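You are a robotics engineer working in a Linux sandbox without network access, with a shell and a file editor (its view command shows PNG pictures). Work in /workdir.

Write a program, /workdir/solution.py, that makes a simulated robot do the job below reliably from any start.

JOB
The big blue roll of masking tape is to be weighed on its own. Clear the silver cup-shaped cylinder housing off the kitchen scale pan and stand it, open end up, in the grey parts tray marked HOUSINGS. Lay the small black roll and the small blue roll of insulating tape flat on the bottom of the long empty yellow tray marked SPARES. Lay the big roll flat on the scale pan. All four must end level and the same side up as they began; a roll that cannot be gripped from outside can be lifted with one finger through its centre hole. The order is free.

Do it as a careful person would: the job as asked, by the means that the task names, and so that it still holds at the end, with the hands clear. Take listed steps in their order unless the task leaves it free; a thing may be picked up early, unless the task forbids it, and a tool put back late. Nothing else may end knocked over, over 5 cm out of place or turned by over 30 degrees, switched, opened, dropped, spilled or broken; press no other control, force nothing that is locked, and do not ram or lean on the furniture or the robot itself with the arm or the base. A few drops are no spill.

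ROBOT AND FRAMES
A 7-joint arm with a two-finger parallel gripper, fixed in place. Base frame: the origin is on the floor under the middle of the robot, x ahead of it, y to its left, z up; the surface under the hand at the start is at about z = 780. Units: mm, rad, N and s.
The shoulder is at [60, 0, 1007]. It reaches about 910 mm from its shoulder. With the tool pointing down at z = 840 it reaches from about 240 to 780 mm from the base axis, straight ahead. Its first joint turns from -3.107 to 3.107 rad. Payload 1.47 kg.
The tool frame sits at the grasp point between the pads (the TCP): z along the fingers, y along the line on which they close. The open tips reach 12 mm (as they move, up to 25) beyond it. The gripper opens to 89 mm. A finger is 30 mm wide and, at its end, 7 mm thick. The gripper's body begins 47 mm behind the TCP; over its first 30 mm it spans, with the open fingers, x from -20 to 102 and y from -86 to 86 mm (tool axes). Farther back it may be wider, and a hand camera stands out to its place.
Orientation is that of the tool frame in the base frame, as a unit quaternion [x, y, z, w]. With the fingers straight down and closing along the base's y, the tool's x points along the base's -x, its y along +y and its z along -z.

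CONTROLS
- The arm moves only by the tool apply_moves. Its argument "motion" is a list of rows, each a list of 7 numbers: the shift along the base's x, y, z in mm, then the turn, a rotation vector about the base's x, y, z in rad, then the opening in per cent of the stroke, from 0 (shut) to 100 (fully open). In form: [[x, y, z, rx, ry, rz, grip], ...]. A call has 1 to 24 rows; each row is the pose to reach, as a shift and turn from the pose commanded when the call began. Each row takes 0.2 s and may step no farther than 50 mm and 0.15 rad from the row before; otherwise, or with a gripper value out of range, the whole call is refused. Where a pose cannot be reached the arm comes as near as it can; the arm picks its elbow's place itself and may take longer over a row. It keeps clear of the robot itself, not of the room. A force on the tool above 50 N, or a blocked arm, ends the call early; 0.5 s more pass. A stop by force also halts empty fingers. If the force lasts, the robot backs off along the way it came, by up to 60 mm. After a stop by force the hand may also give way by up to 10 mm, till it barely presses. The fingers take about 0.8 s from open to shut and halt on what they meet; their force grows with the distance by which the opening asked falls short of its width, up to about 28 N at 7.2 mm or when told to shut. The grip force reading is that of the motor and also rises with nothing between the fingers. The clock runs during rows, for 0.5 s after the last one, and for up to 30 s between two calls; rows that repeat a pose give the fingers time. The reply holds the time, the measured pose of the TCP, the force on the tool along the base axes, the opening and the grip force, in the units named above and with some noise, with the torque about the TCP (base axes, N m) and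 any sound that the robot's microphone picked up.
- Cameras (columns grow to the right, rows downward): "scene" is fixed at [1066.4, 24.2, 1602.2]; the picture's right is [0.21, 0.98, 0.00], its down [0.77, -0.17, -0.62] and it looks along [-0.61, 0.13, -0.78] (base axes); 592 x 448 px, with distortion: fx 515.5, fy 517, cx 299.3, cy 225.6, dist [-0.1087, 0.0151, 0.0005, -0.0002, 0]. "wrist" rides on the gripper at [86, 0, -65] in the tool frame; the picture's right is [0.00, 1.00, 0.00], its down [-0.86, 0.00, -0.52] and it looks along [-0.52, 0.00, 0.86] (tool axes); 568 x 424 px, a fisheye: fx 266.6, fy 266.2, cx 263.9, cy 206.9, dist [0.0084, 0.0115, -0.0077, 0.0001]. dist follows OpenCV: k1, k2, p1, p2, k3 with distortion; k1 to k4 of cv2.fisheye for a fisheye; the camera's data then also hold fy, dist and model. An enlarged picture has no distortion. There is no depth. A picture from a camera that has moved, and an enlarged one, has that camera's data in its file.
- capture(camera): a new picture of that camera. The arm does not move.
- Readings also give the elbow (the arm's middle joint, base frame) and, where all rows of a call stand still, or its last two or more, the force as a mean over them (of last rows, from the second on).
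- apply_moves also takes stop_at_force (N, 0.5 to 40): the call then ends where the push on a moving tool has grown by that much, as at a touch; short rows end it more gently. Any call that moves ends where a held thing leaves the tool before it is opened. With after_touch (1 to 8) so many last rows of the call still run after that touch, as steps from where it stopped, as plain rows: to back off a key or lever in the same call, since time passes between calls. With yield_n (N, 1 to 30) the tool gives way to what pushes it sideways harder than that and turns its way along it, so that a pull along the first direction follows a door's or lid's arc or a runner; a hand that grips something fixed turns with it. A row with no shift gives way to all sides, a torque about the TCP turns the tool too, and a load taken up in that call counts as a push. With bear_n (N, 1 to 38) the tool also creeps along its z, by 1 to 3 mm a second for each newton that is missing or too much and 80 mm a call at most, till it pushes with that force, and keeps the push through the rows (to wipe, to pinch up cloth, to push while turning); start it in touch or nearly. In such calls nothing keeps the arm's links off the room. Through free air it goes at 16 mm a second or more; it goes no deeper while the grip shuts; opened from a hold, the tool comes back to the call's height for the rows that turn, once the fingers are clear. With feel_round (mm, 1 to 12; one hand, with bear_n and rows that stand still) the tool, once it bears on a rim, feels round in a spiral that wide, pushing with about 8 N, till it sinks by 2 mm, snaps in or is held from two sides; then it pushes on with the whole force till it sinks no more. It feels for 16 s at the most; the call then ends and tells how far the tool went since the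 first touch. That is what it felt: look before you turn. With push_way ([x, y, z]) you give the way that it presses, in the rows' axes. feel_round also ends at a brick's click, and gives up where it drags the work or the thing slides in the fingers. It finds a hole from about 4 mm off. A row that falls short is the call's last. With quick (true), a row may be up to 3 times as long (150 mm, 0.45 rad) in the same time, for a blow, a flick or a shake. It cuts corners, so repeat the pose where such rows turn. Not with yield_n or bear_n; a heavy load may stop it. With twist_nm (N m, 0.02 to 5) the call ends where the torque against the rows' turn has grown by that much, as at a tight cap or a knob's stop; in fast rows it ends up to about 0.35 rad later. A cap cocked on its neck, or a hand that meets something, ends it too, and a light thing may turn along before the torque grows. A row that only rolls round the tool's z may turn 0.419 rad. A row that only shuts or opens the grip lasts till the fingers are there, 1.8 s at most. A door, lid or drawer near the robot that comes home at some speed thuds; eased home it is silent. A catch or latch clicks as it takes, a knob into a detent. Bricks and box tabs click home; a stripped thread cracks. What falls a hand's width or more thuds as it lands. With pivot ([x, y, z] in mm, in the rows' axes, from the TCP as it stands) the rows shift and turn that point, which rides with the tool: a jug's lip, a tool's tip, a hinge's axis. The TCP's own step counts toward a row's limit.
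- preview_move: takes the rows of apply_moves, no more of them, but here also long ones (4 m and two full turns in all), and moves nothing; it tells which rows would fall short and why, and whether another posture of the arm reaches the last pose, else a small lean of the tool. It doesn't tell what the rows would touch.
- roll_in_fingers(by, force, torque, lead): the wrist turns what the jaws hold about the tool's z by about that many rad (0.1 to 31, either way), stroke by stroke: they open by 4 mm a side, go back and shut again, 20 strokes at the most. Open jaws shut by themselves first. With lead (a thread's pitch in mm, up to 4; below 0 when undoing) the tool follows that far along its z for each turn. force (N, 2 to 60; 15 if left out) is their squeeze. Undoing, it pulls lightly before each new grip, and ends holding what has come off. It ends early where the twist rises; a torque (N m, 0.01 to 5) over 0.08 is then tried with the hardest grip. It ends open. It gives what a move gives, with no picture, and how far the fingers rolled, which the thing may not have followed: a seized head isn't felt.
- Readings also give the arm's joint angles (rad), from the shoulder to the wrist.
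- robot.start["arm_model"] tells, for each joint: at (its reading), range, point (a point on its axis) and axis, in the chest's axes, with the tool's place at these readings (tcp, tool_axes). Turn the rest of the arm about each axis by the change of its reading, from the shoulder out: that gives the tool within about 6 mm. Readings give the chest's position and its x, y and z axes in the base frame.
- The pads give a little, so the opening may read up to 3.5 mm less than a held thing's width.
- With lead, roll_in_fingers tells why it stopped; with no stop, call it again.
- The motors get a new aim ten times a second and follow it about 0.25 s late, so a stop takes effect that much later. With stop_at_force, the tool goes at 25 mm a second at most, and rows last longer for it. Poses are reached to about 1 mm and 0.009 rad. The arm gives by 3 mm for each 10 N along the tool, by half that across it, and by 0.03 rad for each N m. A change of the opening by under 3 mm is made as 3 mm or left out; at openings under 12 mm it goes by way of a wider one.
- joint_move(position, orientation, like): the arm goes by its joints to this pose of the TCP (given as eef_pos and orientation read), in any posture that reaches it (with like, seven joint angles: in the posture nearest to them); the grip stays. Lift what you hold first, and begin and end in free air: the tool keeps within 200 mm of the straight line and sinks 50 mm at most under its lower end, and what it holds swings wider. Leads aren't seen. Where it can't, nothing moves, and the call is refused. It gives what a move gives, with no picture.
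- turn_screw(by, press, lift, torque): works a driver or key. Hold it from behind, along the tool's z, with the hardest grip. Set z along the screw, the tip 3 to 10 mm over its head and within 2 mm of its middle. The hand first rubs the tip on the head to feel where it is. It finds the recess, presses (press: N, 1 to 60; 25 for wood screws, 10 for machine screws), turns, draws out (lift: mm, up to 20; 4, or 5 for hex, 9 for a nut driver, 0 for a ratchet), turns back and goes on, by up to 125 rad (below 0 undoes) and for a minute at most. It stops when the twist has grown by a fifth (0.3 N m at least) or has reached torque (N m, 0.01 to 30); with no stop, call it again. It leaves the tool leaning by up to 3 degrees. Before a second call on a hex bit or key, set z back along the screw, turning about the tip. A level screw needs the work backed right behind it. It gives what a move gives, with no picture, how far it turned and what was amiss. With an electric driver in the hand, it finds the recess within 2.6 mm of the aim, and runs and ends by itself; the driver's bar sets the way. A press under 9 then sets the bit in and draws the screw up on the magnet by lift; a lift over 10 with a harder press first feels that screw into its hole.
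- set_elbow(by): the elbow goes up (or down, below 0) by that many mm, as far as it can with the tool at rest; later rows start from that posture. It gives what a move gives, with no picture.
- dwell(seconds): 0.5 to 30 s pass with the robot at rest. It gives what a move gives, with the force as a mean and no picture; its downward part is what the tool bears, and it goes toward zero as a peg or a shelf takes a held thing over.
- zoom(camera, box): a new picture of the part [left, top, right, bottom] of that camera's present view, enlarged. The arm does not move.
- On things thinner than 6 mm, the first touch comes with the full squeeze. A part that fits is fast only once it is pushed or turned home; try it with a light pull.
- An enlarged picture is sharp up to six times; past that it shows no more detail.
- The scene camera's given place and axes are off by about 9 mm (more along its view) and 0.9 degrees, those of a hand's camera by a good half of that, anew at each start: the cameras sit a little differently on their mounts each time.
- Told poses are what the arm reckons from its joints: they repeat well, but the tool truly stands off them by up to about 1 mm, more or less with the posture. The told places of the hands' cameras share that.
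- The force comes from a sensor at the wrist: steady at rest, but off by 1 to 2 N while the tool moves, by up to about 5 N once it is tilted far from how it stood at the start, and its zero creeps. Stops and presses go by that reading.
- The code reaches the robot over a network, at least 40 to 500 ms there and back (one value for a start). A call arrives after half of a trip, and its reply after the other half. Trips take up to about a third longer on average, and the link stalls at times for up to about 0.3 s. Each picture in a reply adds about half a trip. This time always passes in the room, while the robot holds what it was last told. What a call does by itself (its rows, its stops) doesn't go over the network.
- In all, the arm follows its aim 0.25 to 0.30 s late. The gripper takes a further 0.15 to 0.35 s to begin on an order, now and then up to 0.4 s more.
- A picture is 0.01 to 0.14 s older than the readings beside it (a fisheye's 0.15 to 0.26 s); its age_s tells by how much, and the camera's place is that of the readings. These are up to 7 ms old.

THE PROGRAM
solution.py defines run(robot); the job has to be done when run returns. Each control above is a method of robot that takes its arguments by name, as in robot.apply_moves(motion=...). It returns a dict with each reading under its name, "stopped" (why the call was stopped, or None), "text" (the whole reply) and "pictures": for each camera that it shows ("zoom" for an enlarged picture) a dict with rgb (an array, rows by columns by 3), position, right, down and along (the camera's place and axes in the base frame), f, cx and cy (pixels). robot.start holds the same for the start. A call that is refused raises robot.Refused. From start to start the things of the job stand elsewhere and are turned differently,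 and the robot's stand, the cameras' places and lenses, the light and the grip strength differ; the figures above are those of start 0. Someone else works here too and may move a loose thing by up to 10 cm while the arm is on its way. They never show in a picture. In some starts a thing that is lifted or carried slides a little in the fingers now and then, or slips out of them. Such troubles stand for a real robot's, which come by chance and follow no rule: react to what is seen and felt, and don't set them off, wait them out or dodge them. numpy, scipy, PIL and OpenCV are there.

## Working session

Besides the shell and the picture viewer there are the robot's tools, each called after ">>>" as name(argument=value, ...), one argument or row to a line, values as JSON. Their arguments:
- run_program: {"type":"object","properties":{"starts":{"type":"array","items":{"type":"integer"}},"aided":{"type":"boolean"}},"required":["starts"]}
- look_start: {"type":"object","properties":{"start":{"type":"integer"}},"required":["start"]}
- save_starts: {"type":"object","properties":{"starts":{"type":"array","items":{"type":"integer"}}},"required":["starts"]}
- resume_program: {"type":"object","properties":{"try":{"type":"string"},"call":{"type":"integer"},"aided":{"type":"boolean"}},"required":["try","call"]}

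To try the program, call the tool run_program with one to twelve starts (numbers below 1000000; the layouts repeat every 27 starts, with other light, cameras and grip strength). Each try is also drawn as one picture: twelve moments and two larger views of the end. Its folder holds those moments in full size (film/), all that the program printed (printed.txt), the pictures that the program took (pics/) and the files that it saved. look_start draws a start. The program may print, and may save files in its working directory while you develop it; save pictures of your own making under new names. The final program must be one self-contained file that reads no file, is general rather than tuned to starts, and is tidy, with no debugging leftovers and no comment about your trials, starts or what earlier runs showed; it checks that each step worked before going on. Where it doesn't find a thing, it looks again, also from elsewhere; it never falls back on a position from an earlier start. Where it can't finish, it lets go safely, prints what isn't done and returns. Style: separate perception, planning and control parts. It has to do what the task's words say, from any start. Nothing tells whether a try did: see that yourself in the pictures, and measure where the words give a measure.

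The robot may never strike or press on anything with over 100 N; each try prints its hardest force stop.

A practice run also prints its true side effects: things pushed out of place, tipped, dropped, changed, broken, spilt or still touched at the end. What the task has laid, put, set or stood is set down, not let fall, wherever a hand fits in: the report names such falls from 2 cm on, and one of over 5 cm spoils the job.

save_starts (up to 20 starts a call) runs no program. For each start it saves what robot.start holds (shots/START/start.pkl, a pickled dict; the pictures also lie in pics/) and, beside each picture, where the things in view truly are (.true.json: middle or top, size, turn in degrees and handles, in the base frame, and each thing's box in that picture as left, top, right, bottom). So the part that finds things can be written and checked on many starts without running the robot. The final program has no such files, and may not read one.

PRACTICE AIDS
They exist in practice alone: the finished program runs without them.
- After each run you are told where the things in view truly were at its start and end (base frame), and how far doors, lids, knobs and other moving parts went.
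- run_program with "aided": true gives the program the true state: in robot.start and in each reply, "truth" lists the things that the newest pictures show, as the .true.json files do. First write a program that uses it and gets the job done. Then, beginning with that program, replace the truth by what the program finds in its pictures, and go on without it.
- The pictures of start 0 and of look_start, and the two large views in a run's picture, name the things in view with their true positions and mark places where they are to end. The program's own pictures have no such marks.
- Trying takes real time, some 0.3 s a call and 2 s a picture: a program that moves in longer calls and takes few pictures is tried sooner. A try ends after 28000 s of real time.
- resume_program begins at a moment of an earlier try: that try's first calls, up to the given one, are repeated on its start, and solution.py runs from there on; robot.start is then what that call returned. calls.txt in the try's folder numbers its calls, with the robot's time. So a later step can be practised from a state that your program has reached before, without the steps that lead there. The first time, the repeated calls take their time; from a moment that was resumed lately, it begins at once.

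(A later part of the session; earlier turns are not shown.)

View /workdir/dev/m_scene0.png

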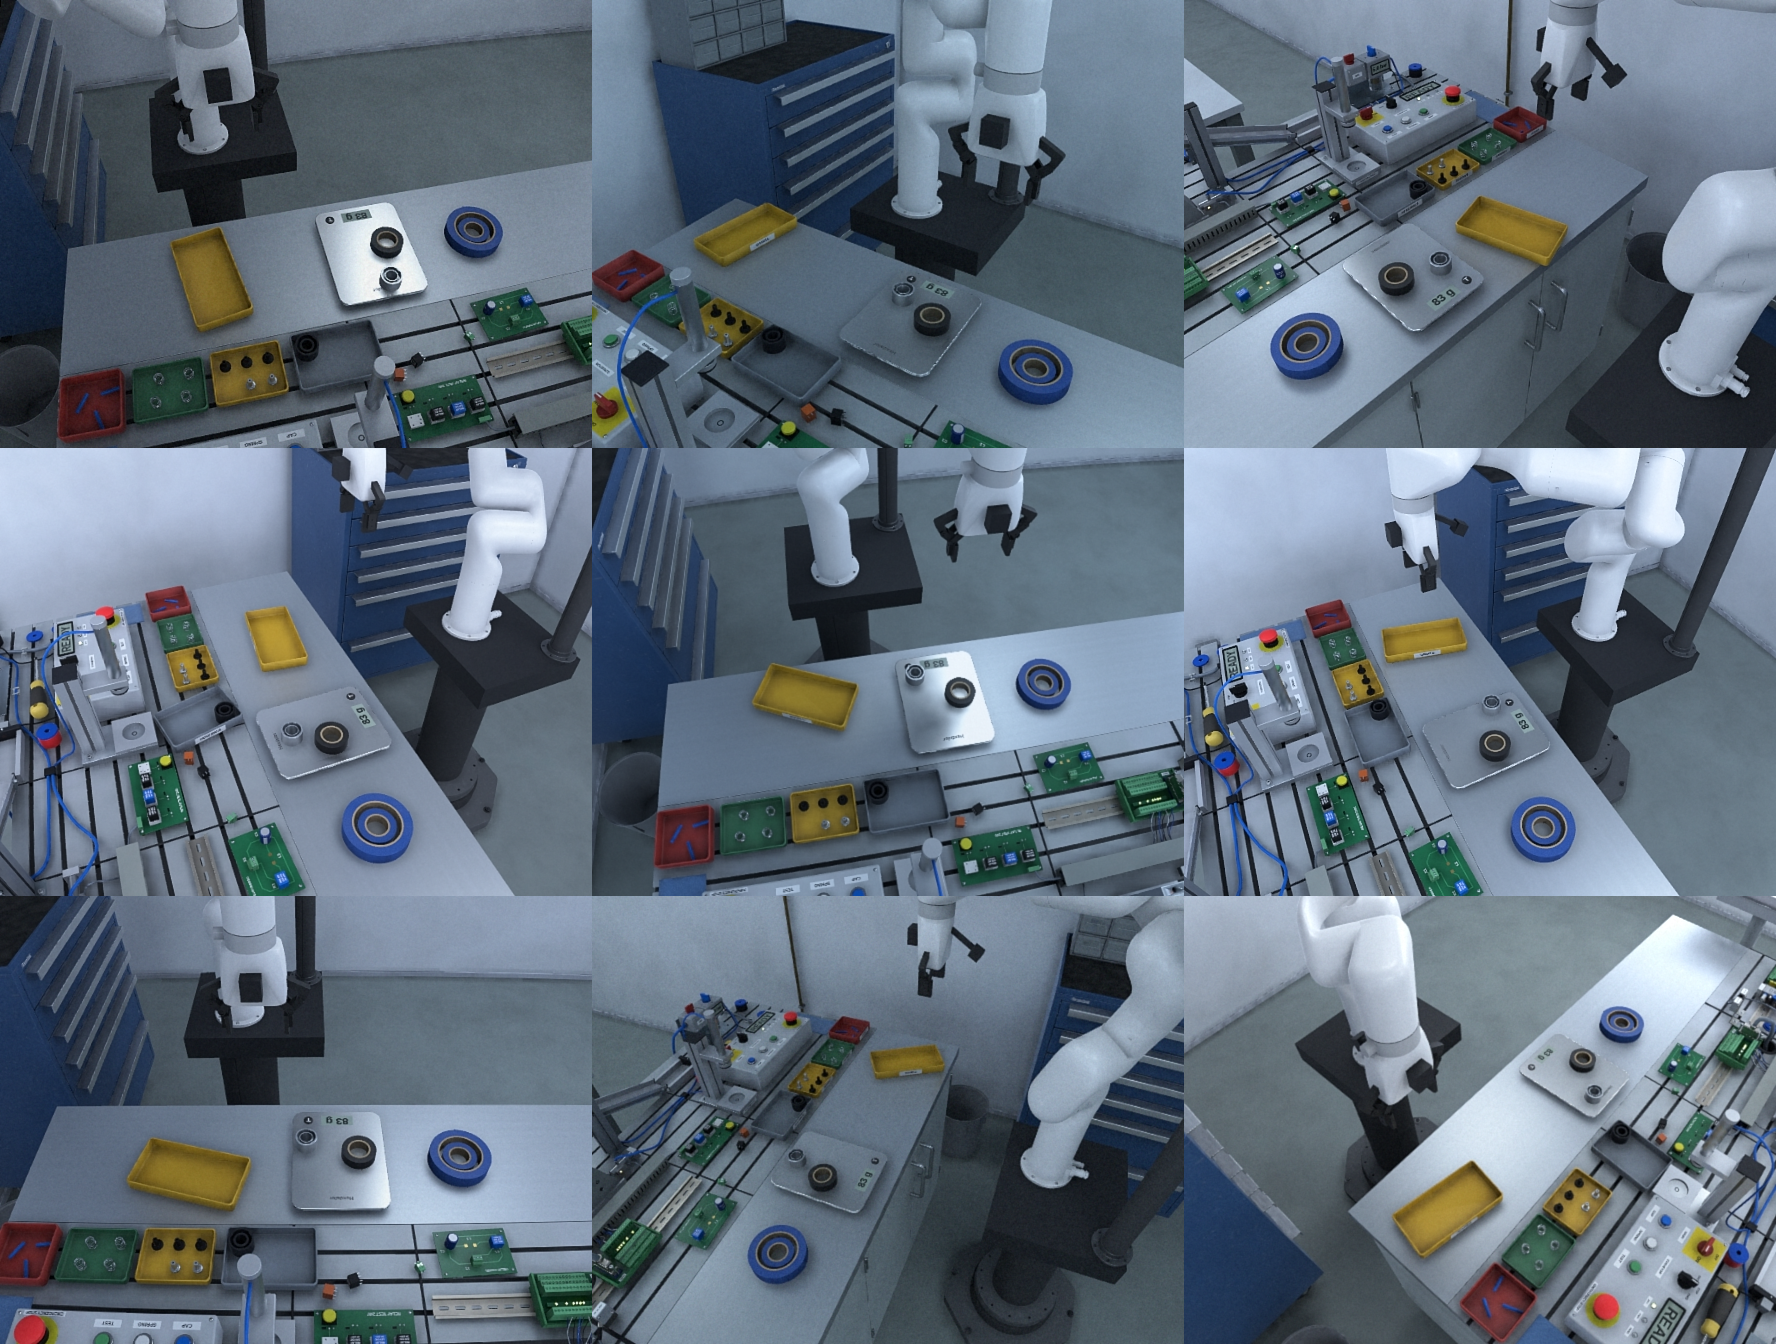

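View /workdir/dev/m_wrist0.png

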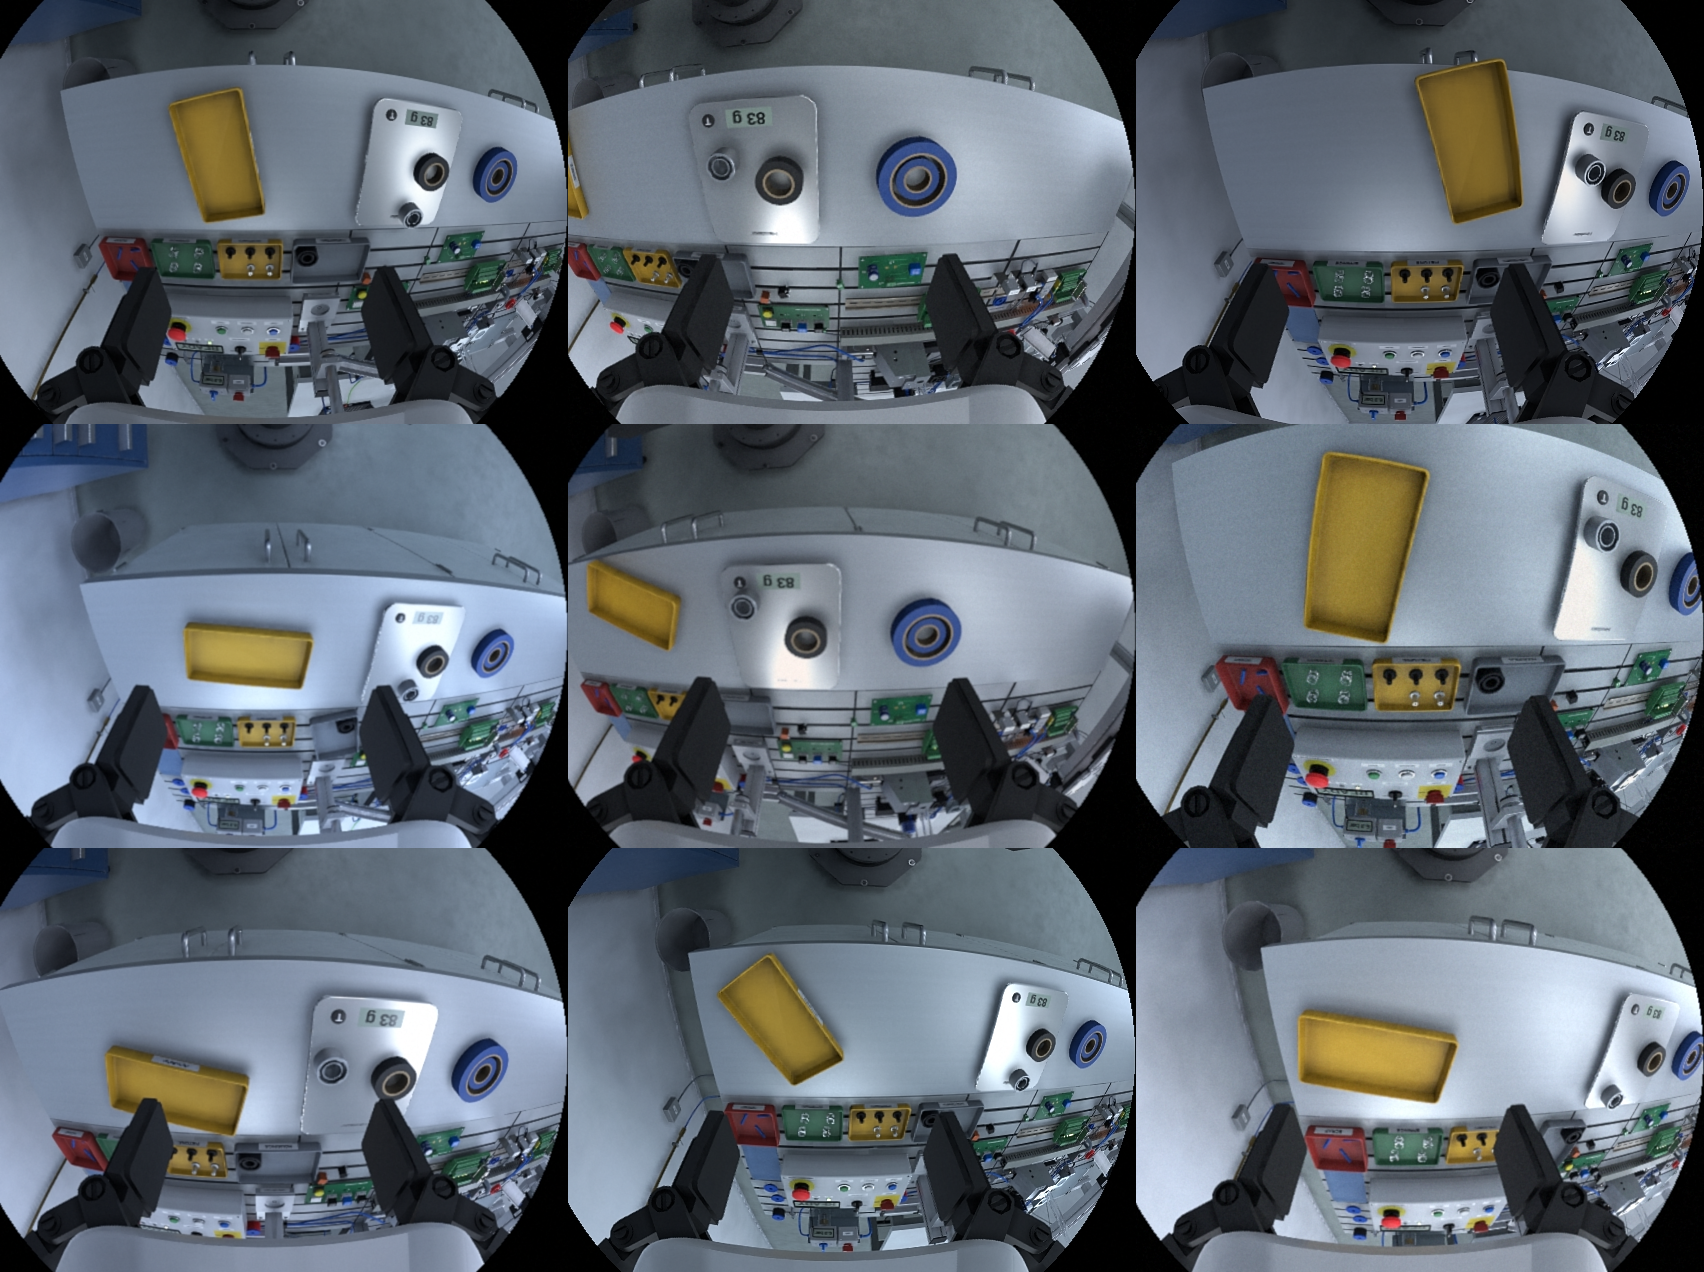

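View /workdir/dev/m_scene1.png

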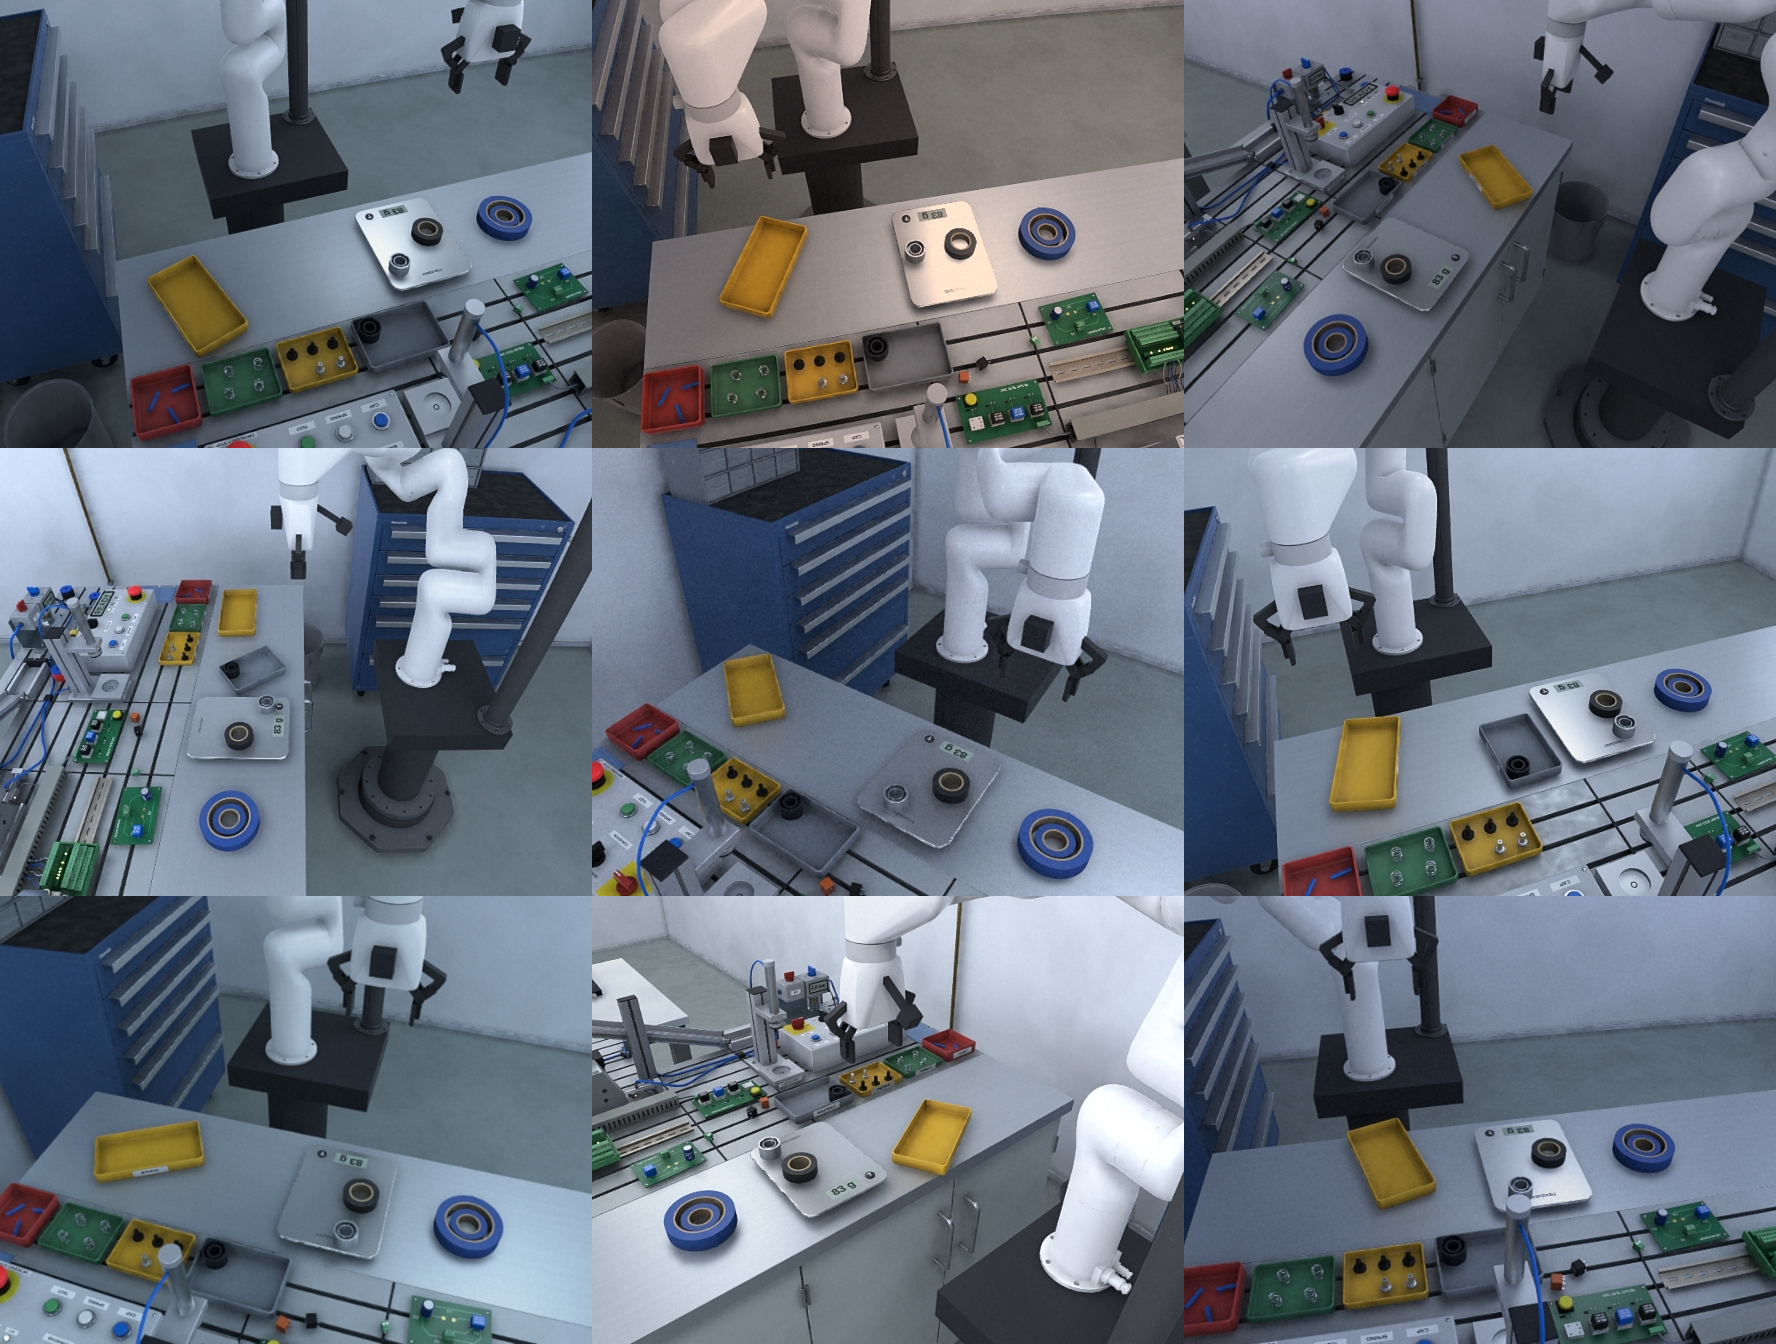

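View /workdir/dev/m_scene2.png

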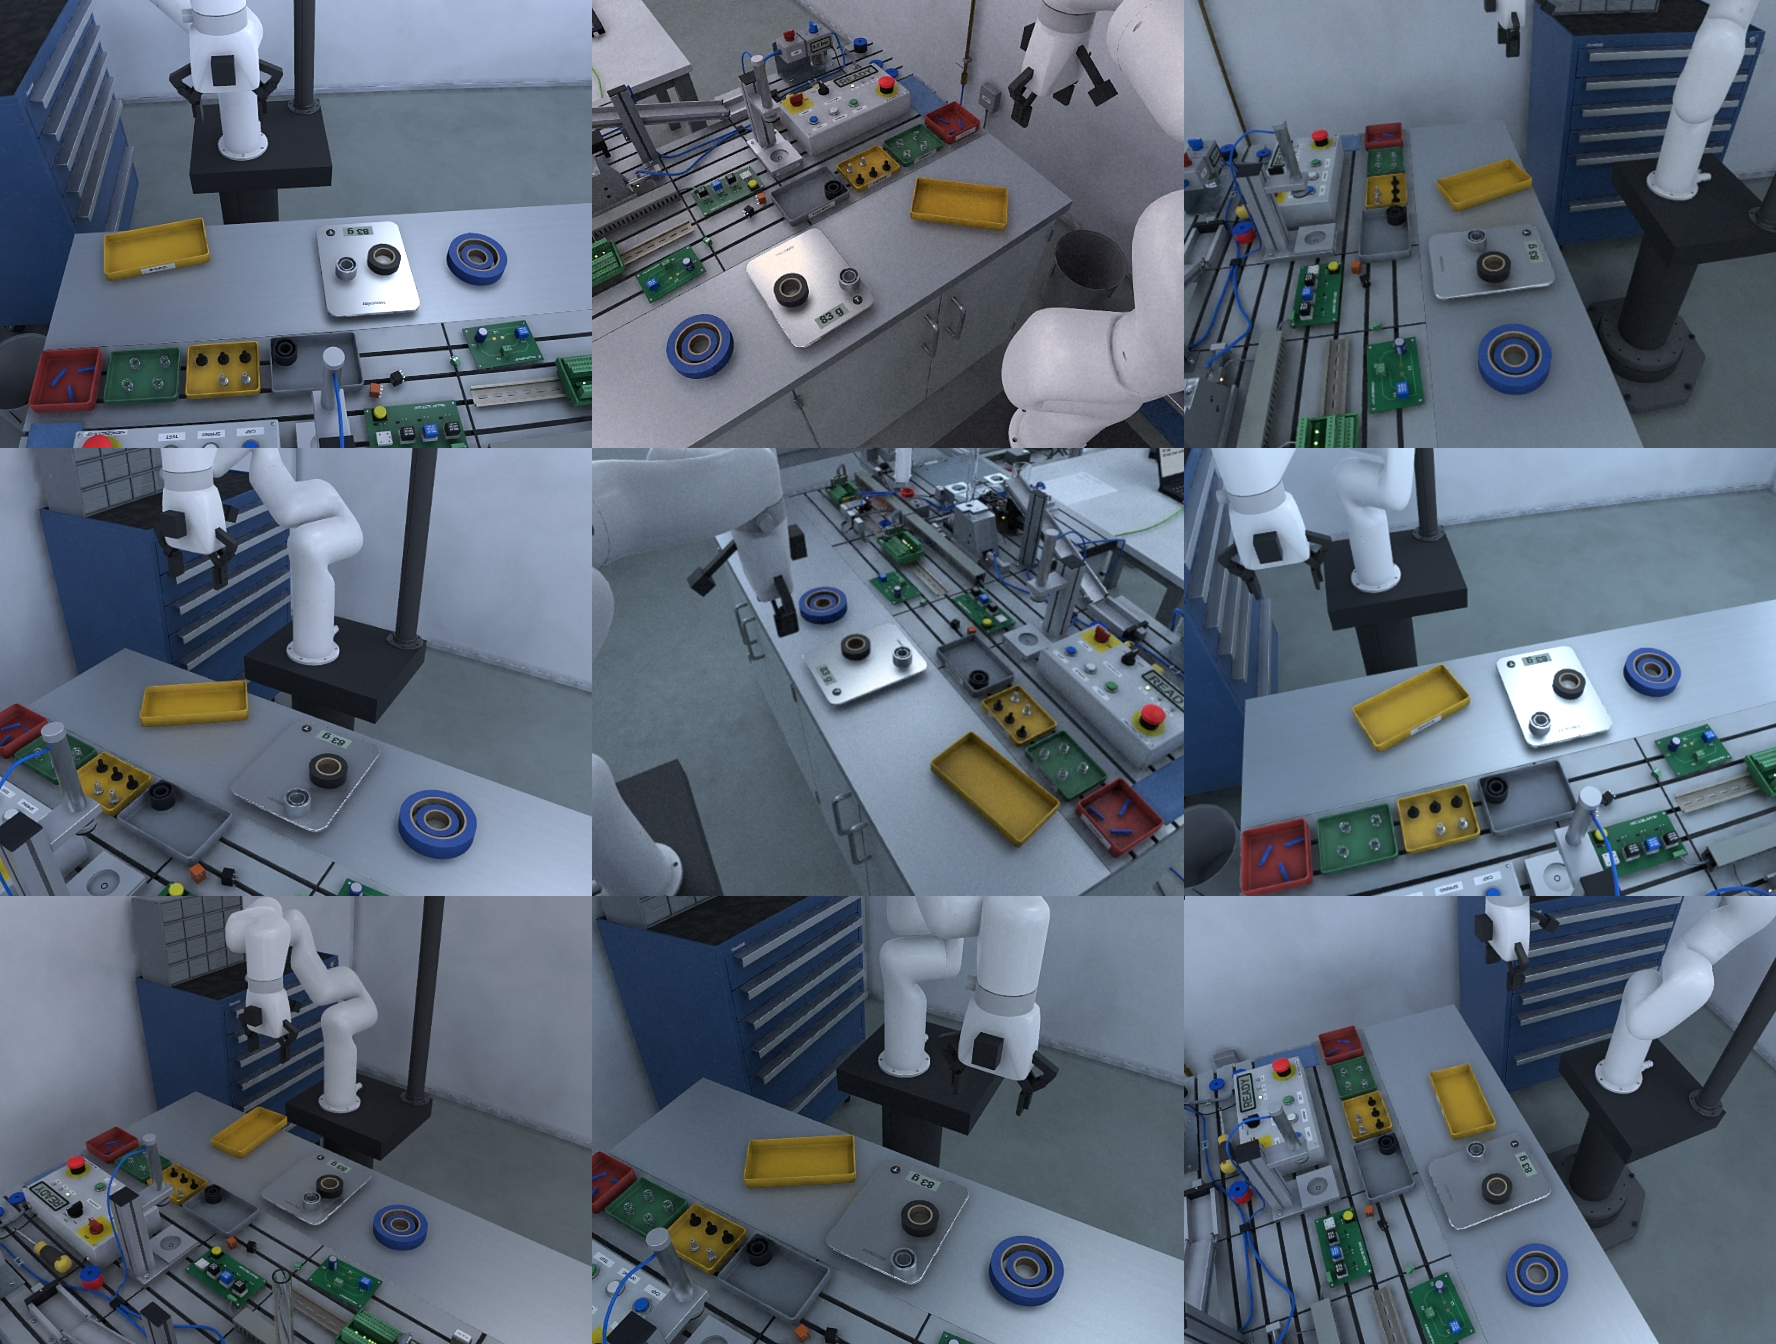

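```bash
cd /workdir; cat > dev/lib.py <<'E'
import numpy as np, pickle, cv2
from scipy.spatial.transform import Rotation as Rot
DOWN = Rot.from_quat([0,1,0,0])
def ori(yaw, tilt=0.0):
    return Rot.from_euler('z', yaw) * DOWN * Rot.from_euler('y', tilt)
class Arm:
    def __init__(s, robot):
        s.r=robot; s.last=robot.start
        s.p=np.array(robot.start['eef_pos'],float); s.R=Rot.from_quat(robot.start['orientation']); s.g=min(100,robot.start['opening']/0.888)
        s.n=0
    def move(s,p=None,R=None,g=None,step=40,turn=0.14,hold=0,**kw):
        p=s.p if p is None else np.array(p,float); R=s.R if R is None else R; g=s.g if g is None else g
        d=p-s.p; rv=(R*s.R.inv()).as_rotvec()
        n=max(1,int(np.ceil(max(np.linalg.norm(d)/step,np.linalg.norm(rv)/turn))))
        done=0
        while done<n:
            k=min(24-hold,n-done)
            rows=[[*(d*(i+1)/n),*(rv*(i+1)/n),g] for i in range(k)]
            if done+k==n: rows+= [rows[-1]]*hold
            s.last=s.r.apply_moves(motion=[[float(v) for v in r] for r in rows],**kw)
            done+=k
            if s.last['stopped']:
                print('STOP',s.last['stopped'])
                s.p=np.array(s.last['eef_pos'],float); s.R=Rot.from_quat(s.last['orientation']); s.g=g
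                return s.last
        s.p=p;s.R=R;s.g=g
        return s.last
    def show(s,tag=''):
        l=s.last; print(tag,'t',l['time'],'cmd',np.round(s.p,1),'pos',l['eef_pos'],'q',l['orientation'],'F',l['force'],'T',l['torque'],'op',l['opening'],'gf',l['gripper_force'],l['stopped'])
    def save(s,rep,name):
        pickle.dump(rep,open(name+'.pkl','wb'))
def find(rep,name):
    return [t for t in rep['truth'] if t['name']==name] if isinstance(rep['truth'],list) else [t for t in rep['truth']['things'] if t['name']==name]
E
cat dev/lib.py > solution.py; cat >> solution.py <<'E'
def run(robot):
    a=Arm(robot)
    print(robot.start.keys()); print(robot.start['truth'])
    big=np.array(find(robot.start,'masking tape')[0]['centre'])
    r=a.move([big[0]+86,big[1],900],ori(0)); print(r.keys(), r['text'], list(r['pictures']))
    r=robot.capture(camera='wrist'); a.save(r,'big'); print(r['text'])
    r=robot.zoom(camera='wrist',box=[144,0,384,180]); a.save(r,'bigz'); print(r['text'], {k:v for k,v in r['pictures']['zoom'].items() if k!='rgb'}, r['pictures']['zoom']['rgb'].shape)
    r=a.move([big[0],big[1],860],ori(0)); a.show()
    r=robot.capture(camera='wrist'); a.save(r,'big2')
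    r=robot.capture(camera='scene'); a.save(r,'sc')
    r=robot.zoom(camera='scene',box=[400,130,560,270]); a.save(r,'scz')
    r=a.move(g=30); a.show()
    r=robot.zoom(camera='scene',box=[400,130,560,270]); a.save(r,'scz2')
    r=robot.capture(camera='wrist'); a.save(r,'big3')
    r=a.move(g=0); a.show()
    r=robot.capture(camera='wrist'); a.save(r,'big4')
    r=a.move([480,120,880]); a.show()
    for g in (0,15,30,50,70,85,100):
        a.move([480,120,815],ori(0),g=g,hold=3); a.show('above')
        a.move([480,120,785],step=2,stop_at_force=3); a.show('touch'); print(a.last['text'])
        a.last=robot.dwell(seconds=0.5); a.show('dwell')
    a.move([480,120,900])
E
```

```text
(no output)
```

>>> run_program(
  starts=[0],
  aided=true,
)

```text
start 0: the program ran to its end; ended at 60 s after 35 calls; force stops 0; side effects: none; picture: runs/003_start0/film.png
truly, at the start (base frame, mm): cylinder housing middle [600.0, 295.0, 810.0], turned 96.0 degrees; housings tray top [715.0, 165.0, 783.0], turned -90.0 degrees; insulating tape middle [518.0, 315.0, 807.0], turned -90.0 degrees; spares tray top [512.0, -25.0, 783.0], turned -170.0 degrees; insulating tape middle [520.0, 500.0, 789.0], turned -90.0 degrees; masking tape middle [520.0, 500.0, 792.0], turned -90.0 degrees; kitchen scale pan top [538.0, 280.0, 798.0], turned -90.0 degrees; parts tray middle [512.0, -25.0, 792.0], turned -170.0 degrees; kitchen scale tare button middle [434.0, 225.0, 799.0], slid to -0.0 (shut 0.0, open 2.0); piston middle [692.0, 51.0, 794.0], turned -90.0 degrees; piston middle [692.0, 15.0, 794.0], turned -90.0 degrees; cylinder housing middle [692.0, 118.0, 796.0], turned -16.0 degrees; piston middle [692.0, -21.0, 794.0], turned -90.0 degrees; kitchen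 scale middle [520.0, 280.0, 789.0], turned -90.0 degrees; parts tray middle [712.0, 15.0, 788.0], turned -90.0 degrees; coil spring middle [694.0, -81.0, 792.0], turned -90.0 degrees
truly, at the end (base frame, mm): cylinder housing middle [600.0, 295.0, 810.0], turned 96.0 degrees; housings tray top [715.0, 165.0, 783.0], turned -90.0 degrees; insulating tape middle [518.0, 315.0, 807.0], turned -90.0 degrees; spares tray top [512.0, -25.0, 783.0], turned -170.0 degrees; insulating tape middle [520.0, 500.0, 789.0], turned -90.0 degrees; masking tape middle [520.0, 500.0, 792.0], turned -90.0 degrees; kitchen scale pan top [538.0, 280.0, 798.0], turned -90.0 degrees; kitchen scale tare button middle [434.0, 225.0, 799.0], slid to -0.0 (shut 0.0, open 2.0); parts tray middle [512.0, -25.0, 792.0], turned -170.0 degrees; kitchen scale middle [520.0, 280.0, 789.0], turned -90.0 degrees; cylinder housing middle [692.0, 118.0, 796.0], turned -16.0 degrees; piston middle [692.0, 51.0, 794.0], turned -90.0 degrees; piston middle [692.0, 15.0, 794.0], turned -90.0 degrees; parts tray middle [715.0, 165.0, 791.0], turned -90.0 degrees; piston middle [692.0, -21.0, 794.0], turned -90.0 degrees; parts tray middle [712.0, 15.0, 788.0], turned -90.0 degrees
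truly, parts that move: kitchen scale tare button slides from 0 (shut) to 2 (open) mm: -0 at the start, -0 to -0 on the way, -0 at the end
T [0.0, 0.05, 0.0] op 76.0 gf 0.0 None
STOP stopped in row 12: the force on the tool changed by as much as was asked; the commanded pose now lies on the row's line, as far along as the tool got
touch t 51.0 cmd [480.2 120.1 796.6] pos [480.2, 120.1, 796.6] q [0.0, 1.0, 0.0, 0.001] F [0.0, 0.0, 1.1] T [-0.01, 0.02, 0.01] op 76.0 gf 0.6 stopped in row 12: the force on the tool changed by as much as was asked; the commanded pose now lies on the row's line, as far along as the tool got
time: 51.0
eef_pos: [480.2, 120.1, 796.6]
orientation: [0.0, 1.0, 0.0, 0.001]
force: [0.0, 0.0, 1.1]
torque: [-0.01, 0.02, 0.01]
opening: 76.0
gripper_force: 0.6
joint angles: [0.415, 0.188, -0.134, 2.365, 0.045, 0.588, -2.896]
elbow: [160.1, 36.0, 1285.0]
joints allow a turn about the tool's z of: [6.283, -0.175]
chest position: [0.0, -0.1, 1007.0]
chest axes: [[1.0, 0.0, 0.0], [0.0, 1.0, 0.0], [0.0, 0.0, 1.0]]
stopped in row 12: the force on the tool changed by as much as was asked; the commanded pose now lies on the row's line, as far along as the tool got
dwell t 52.3 cmd [480.2 120.1 796.6] pos [480.2, 120.0, 796.6] q [0.0, 1.0, 0.0, 0.001] F [0.2, 0.1, 0.7] T [0.0, 0.01, 0.01] op 76.0 gf 0.1 None
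above t 54.0 cmd [480. 120. 815.] pos [479.3, 120.1, 815.0] q [0.0, 1.0, 0.0, 0.001] F [0.0, 0.0, 0.0] T [0.0, 0.01, 0.0] op 88.8 gf 0.0 None
STOP stopped in row 14: the force on the tool changed by as much as was asked; the commanded pose now lies on the row's line, as far along as the tool got
touch t 57.5 cmd [479.5 119.7 792. ] pos [479.5, 119.7, 792.0] q [0.0, 1.0, 0.0, 0.0] F [0.3, -0.5, 0.8] T [0.07, 0.1, -0.02] op 88.8 gf 0.0 stopped in row 14: the force on the tool changed by as much as was asked; the commanded pose now lies on the row's line, as far along as the tool got
time: 57.5
eef_pos: [479.5, 119.7, 792.0]
orientation: [0.0, 1.0, 0.0, 0.0]
force: [0.3, -0.5, 0.8]
torque: [0.07, 0.1, -0.02]
opening: 88.8
gripper_force: 0.0
joint angles: [0.407, 0.199, -0.126, 2.368, 0.045, 0.574, -2.897]
elbow: [163.0, 36.9, 1284.0]
joints allow a turn about the tool's z of: [6.283, -0.175]
chest position: [0.0, -0.1, 1007.0]
chest axes: [[1.0, 0.0, 0.0], [0.0, 1.0, 0.0], [0.0, 0.0, 1.0]]
stopped in row 14: the force on the tool changed by as much as was asked; the commanded pose now lies on the row's line, as far along as the tool got
dwell t 58.8 cmd [479.5 119.7 792. ] pos [479.6, 119.8, 792.0] q [0.0, 1.0, 0.0, 0.001] F [0.5, -0.6, 0.4] T [0.09, 0.09, -0.01] op 88.8 gf 0.1 None
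```

```bash
cd /workdir/runs/003_start0; ls -R . | head -80; cat calls.txt | head -20; head -c 7000 printed.txt | cut -c1-600; grep -E '^(dwell|above)' printed.txt
```

```text
.:
big.pkl
big2.pkl
big3.pkl
big4.pkl
bigz.pkl
calls.txt
film
film.png
pics
printed.txt
sc.pkl
scz.pkl
scz2.pkl
solution.py

./film:
00_0s.png
01_5s.png
02_9s.png
03_15s.png
04_23s.png
05_29s.png
06_34s.png
07_39s.png
08_45s.png
09_51s.png
10_58s.png
11_60s.png

./pics:
000_scene.json
000_scene.png
000_wrist.json
000_wrist.png
003_wrist.json
003_wrist.png
004_zoom.json
004_zoom.png
006_wrist.json
006_wrist.png
007_scene.json
007_scene.png
008_zoom.json
008_zoom.png
010_zoom.json
010_zoom.png
011_wrist.json
011_wrist.png
013_wrist.json
013_wrist.png
1 5.4 s apply_moves
2 5.7 s capture
3 6.1 s zoom
4 8.7 s apply_moves
5 9.0 s capture
6 9.4 s capture
7 9.9 s zoom
8 11.8 s apply_moves
9 12.2 s zoom
10 12.6 s capture
11 14.4 s apply_moves
12 14.7 s capture
13 17.7 s apply_moves
14 19.5 s apply_moves
15 23.4 s apply_moves
16 24.7 s dwell
17 26.6 s apply_moves
18 28.8 s apply_moves
19 30.1 s dwell
20 31.8 s apply_moves
dict_keys(['stopped', 'text', 'time', 'eef_pos', 'orientation', 'force', 'torque', 'opening', 'gripper_force', 'joint angles', 'elbow', 'chest position', 'chest axes', 'truth', 'pictures', 'arm_model'])
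[{'name': 'cylinder housing', 'centre': [600.0, 295.0, 810.0], 'size': [40.0, 40.0, 25.0], 'yaw': 96.0, 'tilt': 0, 'foot_top_z': [798.0, 823.0]}, {'name': 'housings tray', 'top': [715.0, 165.0, 783.0], 'size': [138.0, 92.0], 'yaw': -90.0}, {'name': 'insulating tape', 'centre': [518.0, 315.0, 807.0], 'size': [62.0, 62.0, 19.0], 'yaw': -90.0, 'tilt': 0, 'foot_top_z': [798.0, 817.0]}, {'name': 'spares tray', 'top': [512.0, -25.0, 783.0], 'size': [192.0, 96.0], 'yaw': -170.0}, {'name': 'insulating tape', 'centre': [520.0, 500.0, 789.0], 'size': [62.0, 62.0, 19.0], 'yaw': -90.0, 'tilt': 0, 'foot_to
dict_keys(['stopped', 'text', 'time', 'eef_pos', 'orientation', 'force', 'torque', 'opening', 'gripper_force', 'joint angles', 'elbow', 'out of reach, approached as far as the arm can', "joints allow a turn about the tool's z of", 'chest position', 'chest axes', 'truth', 'pictures']) time: 5.4
eef_pos: [593.5, 462.5, 916.2]
orientation: [0.0, 1.0, 0.001, 0.0]
force: [0.6, 0.3, 0.2]
torque: [-0.04, 0.08, 0.01]
opening: 88.8
gripper_force: 0.0
joint angles: [0.742, 1.152, -0.134, 0.401, 0.124, 1.592, -2.452]
elbow: [278.1, 190.0, 1078.9]
out of reach, approached as far as the arm can: row 13 (row 13: the arm is stretched; short by 6.0 mm and 0.0 rad)
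joints allow a turn about the tool's z of: [5.585, -0.698]
chest position: [0.0, -0.1, 1007.0]
chest axes: [[1.0, 0.0, 0.0], [0.0, 1.0, 0.0], [0.0, 0.0, 1.0]] []
taken
1.73 times; it has an f, cx and cy of its own {'position': array([507.2, 462.2, 981.4]), 'right': array([0.0012, 1.    , 0.0012]), 'down': array([ 0.856 , -0.0016,  0.5169]), 'along': array([ 5.169e-01,  4.000e-04, -8.560e-01]), 'f': 459.9, 'cx': 283.5, 'cy': 552.4, 'age_s': 0.219} (568, 568, 3)
 t 8.7 cmd [520. 500. 860.] pos [508.5, 461.9, 875.3] q [0.0, 1.0, 0.0, 0.0] F [0.2, -0.3, 0.3] T [0.06, 0.04, 0.01] op 88.8 gf 0.1 None
 t 11.8 cmd [520. 500. 860.] pos [508.5, 461.9, 875.6] q [0.0, 1.0, 0.0, 0.0] F [0.2, -0.4, 0.3] T [0.07, 0.04, 0.01] op 26.4 gf 0.0 None
 t 14.4 cmd [520. 500. 860.] pos [508.5, 461.9, 875.6] q [0.0, 1.0, 0.0, 0.0] F [0.3, 0.0, 0.3] T [0.01, 0.05, 0.01] op 0.0 gf 22.8 None
 t 17.7 cmd [480. 120. 880.] pos [468.1, 81.7, 895.6] q [-0.001, 1.0, 0.001, 0.0] F [0.1, -0.1, -0.2] T [0.0, 0.01, 0.01] op 0.0 gf 22.4 None
above t 19.5 cmd [480. 120. 815.] pos [467.9, 82.5, 830.4] q [0.0, 1.0, 0.0, 0.0] F [0.0, 0.0, 0.5] T [0.0, 0.01, 0.01] op 0.0 gf 22.9 None
STOP stopped in row 15: the force on the tool changed by as much as was asked; the commanded pose now lies on the row's line, as far along as the tool got
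touch t 23.4 cmd [468.3  82.4 804. ] pos [468.3, 82.4, 804.0] q [0.0, 1.0, 0.0, -0.001] F [0.2, 0.0, 0.8] T [0.0, 0.06, -0.01] op 0.0 gf 22.8 stopped in row 15: the force on the tool changed by as much as was asked; the commanded pose now lies on the row's line, as far along as the tool got
time: 23.4
eef_pos: [468.3, 82.4, 804.0]
orientation: [0.0, 1.0, 0.0, -0.001]
force: [0.2, 0.0, 0.8]
torque: [0.0, 0.06, -0.01]
opening: 0.0
gripper_force: 22.8
joint angles: [0.401, 0.117, -0.199, 2.436, 0.042, 0.593, -2.974]
elbow: [143.0, 24.0, 1292.0]
joints allow a turn about the tool's z of: [6.283, 0.0]
chest position: [0.0, -0.1, 1007.0]
chest axes: [[1.0, 0.0, 0.0], [0.0, 1.0, 0.0], [0.0, 0.0, 1.0]]
stopped in row 15: the force on the tool changed by as much as was asked; the commanded pose now lies on the row's line, as far along as the tool got
dwell t 24.7 cmd [468.3  82.4 804. ] pos [468.4, 82.4, 804.0] q [0.0, 1.0, 0.0, 0.0] F [0.3, -0.1, 0.5] T [0.0, 0.06, -0.01] op 0.0 gf 22.0 None
above t 26.6 cmd [480. 120. 815.] pos [479.8, 120.0, 815.1] q [0.0, 1.0, 0.0, 0.0] F [0.2, 0.0, 0.4] T [0.0, 0.03, 0.01] op 12.8 gf 0.0 None
STOP stopped in row 7: the force on the tool changed by as much as was asked; the commanded pose now lies on the row's line, as far along as the tool got
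touch t 28.8 cmd [480.1 120.3 805.1] pos [480.1, 120.3, 805.1] q [0.0, 1.0, 0.0, -0.001] F [0.2, 0.3, 1.1] T [-0.04, 0.06, 0.0] op 12.8 gf 0.0 stopped in row 7: the force on the tool changed by as much as was asked; the commanded pose now lies on the row's line, as far along as the tool got
time: 28.8
eef_pos: [480.1, 120.3, 805.1]
orientation: [0.0, 1.0, 0.0, -0.001]
force: [0.2, 0.3, 1.1]
torque: [-0.04, 0.06, 0.0]
opening: 12.8
gripper_force: 0.0
joint angles: [0.436, 0.169, -0.157, 2.36, 0.045, 0.614, -2.897]
elbow: [155.0, 34.9, 1286.9]
joints allow a turn about the tool's z of: [6.283, -0.175]
chest position: [0.0, -0.1, 1007.0]
chest axes: [[1.0, 0.0, 0.0], [0.0, 1.0, 0.0], [0.0, 0.0, 1.0]]
stopped in row 7: the force on the tool changed by as much as was asked; the commanded pose now lies on the row's line, as far along as the tool got
dwell t 30.1 cmd [480.1 120.3 805.1] pos [480.2, 120.3, 805.1] q [0.0, 1.0, 0.0, 0.0] F [0.5, 0.1, 0.4] T [0.0, 0.1, 0.0] op 12.8 gf 0.2 None
above t 31.8 cmd [480. 120. 815.] pos [480.0, 119.4, 814.9] q [0.0, 1.0, 0.0, 0.001] F [-0.1, 0.1, 0.0] T [-0.01, -0.02, 0.01] op 26.8 gf 0.2 None
STOP stopped in row 7: the force on the tool changed by as much as was asked; the commanded pose now lies on the row's line, as far along as the tool got
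touch t 34.0 cmd [480.1 119.3 804.8] pos [480.1, 119.3,
above t 19.5 cmd [480. 120. 815.] pos [467.9, 82.5, 830.4] q [0.0, 1.0, 0.0, 0.0] F [0.0, 0.0, 0.5] T [0.0, 0.01, 0.01] op 0.0 gf 22.9 None
dwell t 24.7 cmd [468.3  82.4 804. ] pos [468.4, 82.4, 804.0] q [0.0, 1.0, 0.0, 0.0] F [0.3, -0.1, 0.5] T [0.0, 0.06, -0.01] op 0.0 gf 22.0 None
above t 26.6 cmd [480. 120. 815.] pos [479.8, 120.0, 815.1] q [0.0, 1.0, 0.0, 0.0] F [0.2, 0.0, 0.4] T [0.0, 0.03, 0.01] op 12.8 gf 0.0 None
dwell t 30.1 cmd [480.1 120.3 805.1] pos [480.2, 120.3, 805.1] q [0.0, 1.0, 0.0, 0.0] F [0.5, 0.1, 0.4] T [0.0, 0.1, 0.0] op 12.8 gf 0.2 None
above t 31.8 cmd [480. 120. 815.] pos [480.0, 119.4, 814.9] q [0.0, 1.0, 0.0, 0.001] F [-0.1, 0.1, 0.0] T [-0.01, -0.02, 0.01] op 26.8 gf 0.2 None
dwell t 35.4 cmd [480.1 119.3 804.8] pos [480.2, 119.3, 804.8] q [0.0, 1.0, 0.0, 0.001] F [0.1, -0.1, 0.3] T [0.02, 0.03, 0.01] op 26.8 gf 0.0 None
above t 37.0 cmd [480. 120. 815.] pos [480.3, 120.3, 815.5] q [0.0, 1.0, 0.0, 0.001] F [0.3, 0.2, 0.4] T [-0.03, 0.05, 0.01] op 44.0 gf 0.1 None
dwell t 40.7 cmd [479.8 120.2 803.5] pos [479.9, 120.2, 803.5] q [0.0, 1.0, 0.0, 0.001] F [0.5, 0.1, 1.1] T [-0.02, 0.12, 0.0] op 44.0 gf 0.0 None
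above t 42.3 cmd [480. 120. 815.] pos [479.8, 120.4, 814.8] q [0.0, 1.0, 0.0, 0.001] F [0.2, -0.2, -0.4] T [0.04, 0.04, 0.0] op 62.0 gf 0.0 None
dwell t 46.2 cmd [479.9 120.2 800.3] pos [480.0, 120.2, 800.3] q [0.0, 1.0, 0.0, 0.001] F [0.0, -0.3, 0.8] T [0.04, 0.0, 0.0] op 62.0 gf 0.0 None
above t 47.9 cmd [480. 120. 815.] pos [480.2, 119.5, 815.2] q [0.0, 1.0, 0.0, 0.001] F [0.3, 0.0, 0.4] T [0.0, 0.05, 0.0] op 76.0 gf 0.0 None
dwell t 52.3 cmd [480.2 120.1 796.6] pos [480.2, 120.0, 796.6] q [0.0, 1.0, 0.0, 0.001] F [0.2, 0.1, 0.7] T [0.0, 0.01, 0.01] op 76.0 gf 0.1 None
above t 54.0 cmd [480. 120. 815.] pos [479.3, 120.1, 815.0] q [0.0, 1.0, 0.0, 0.001] F [0.0, 0.0, 0.0] T [0.0, 0.01, 0.0] op 88.8 gf 0.0 None
dwell t 58.8 cmd [479.5 119.7 792. ] pos [479.6, 119.8, 792.0] q [0.0, 1.0, 0.0, 0.001] F [0.5, -0.6, 0.4] T [0.09, 0.09, -0.01] op 88.8 gf 0.1 None
```

```bash
cd /workdir/runs/003_start0; python3 - <<'E'
import cv2,numpy as np
def L(n):
    im=cv2.imread('pics/'+n+'.png'); o=np.zeros((600,600,3),np.uint8); o[:im.shape[0],:im.shape[1]]=im[:600,:600]; return o
m=np.vstack([np.hstack([L(n) for n in r]) for r in (('004_zoom','006_wrist','008_zoom'),('010_zoom','011_wrist','013_wrist'))])
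cv2.imwrite('/workdir/dev/v.png',m)
E
```

```text
(no output)
```

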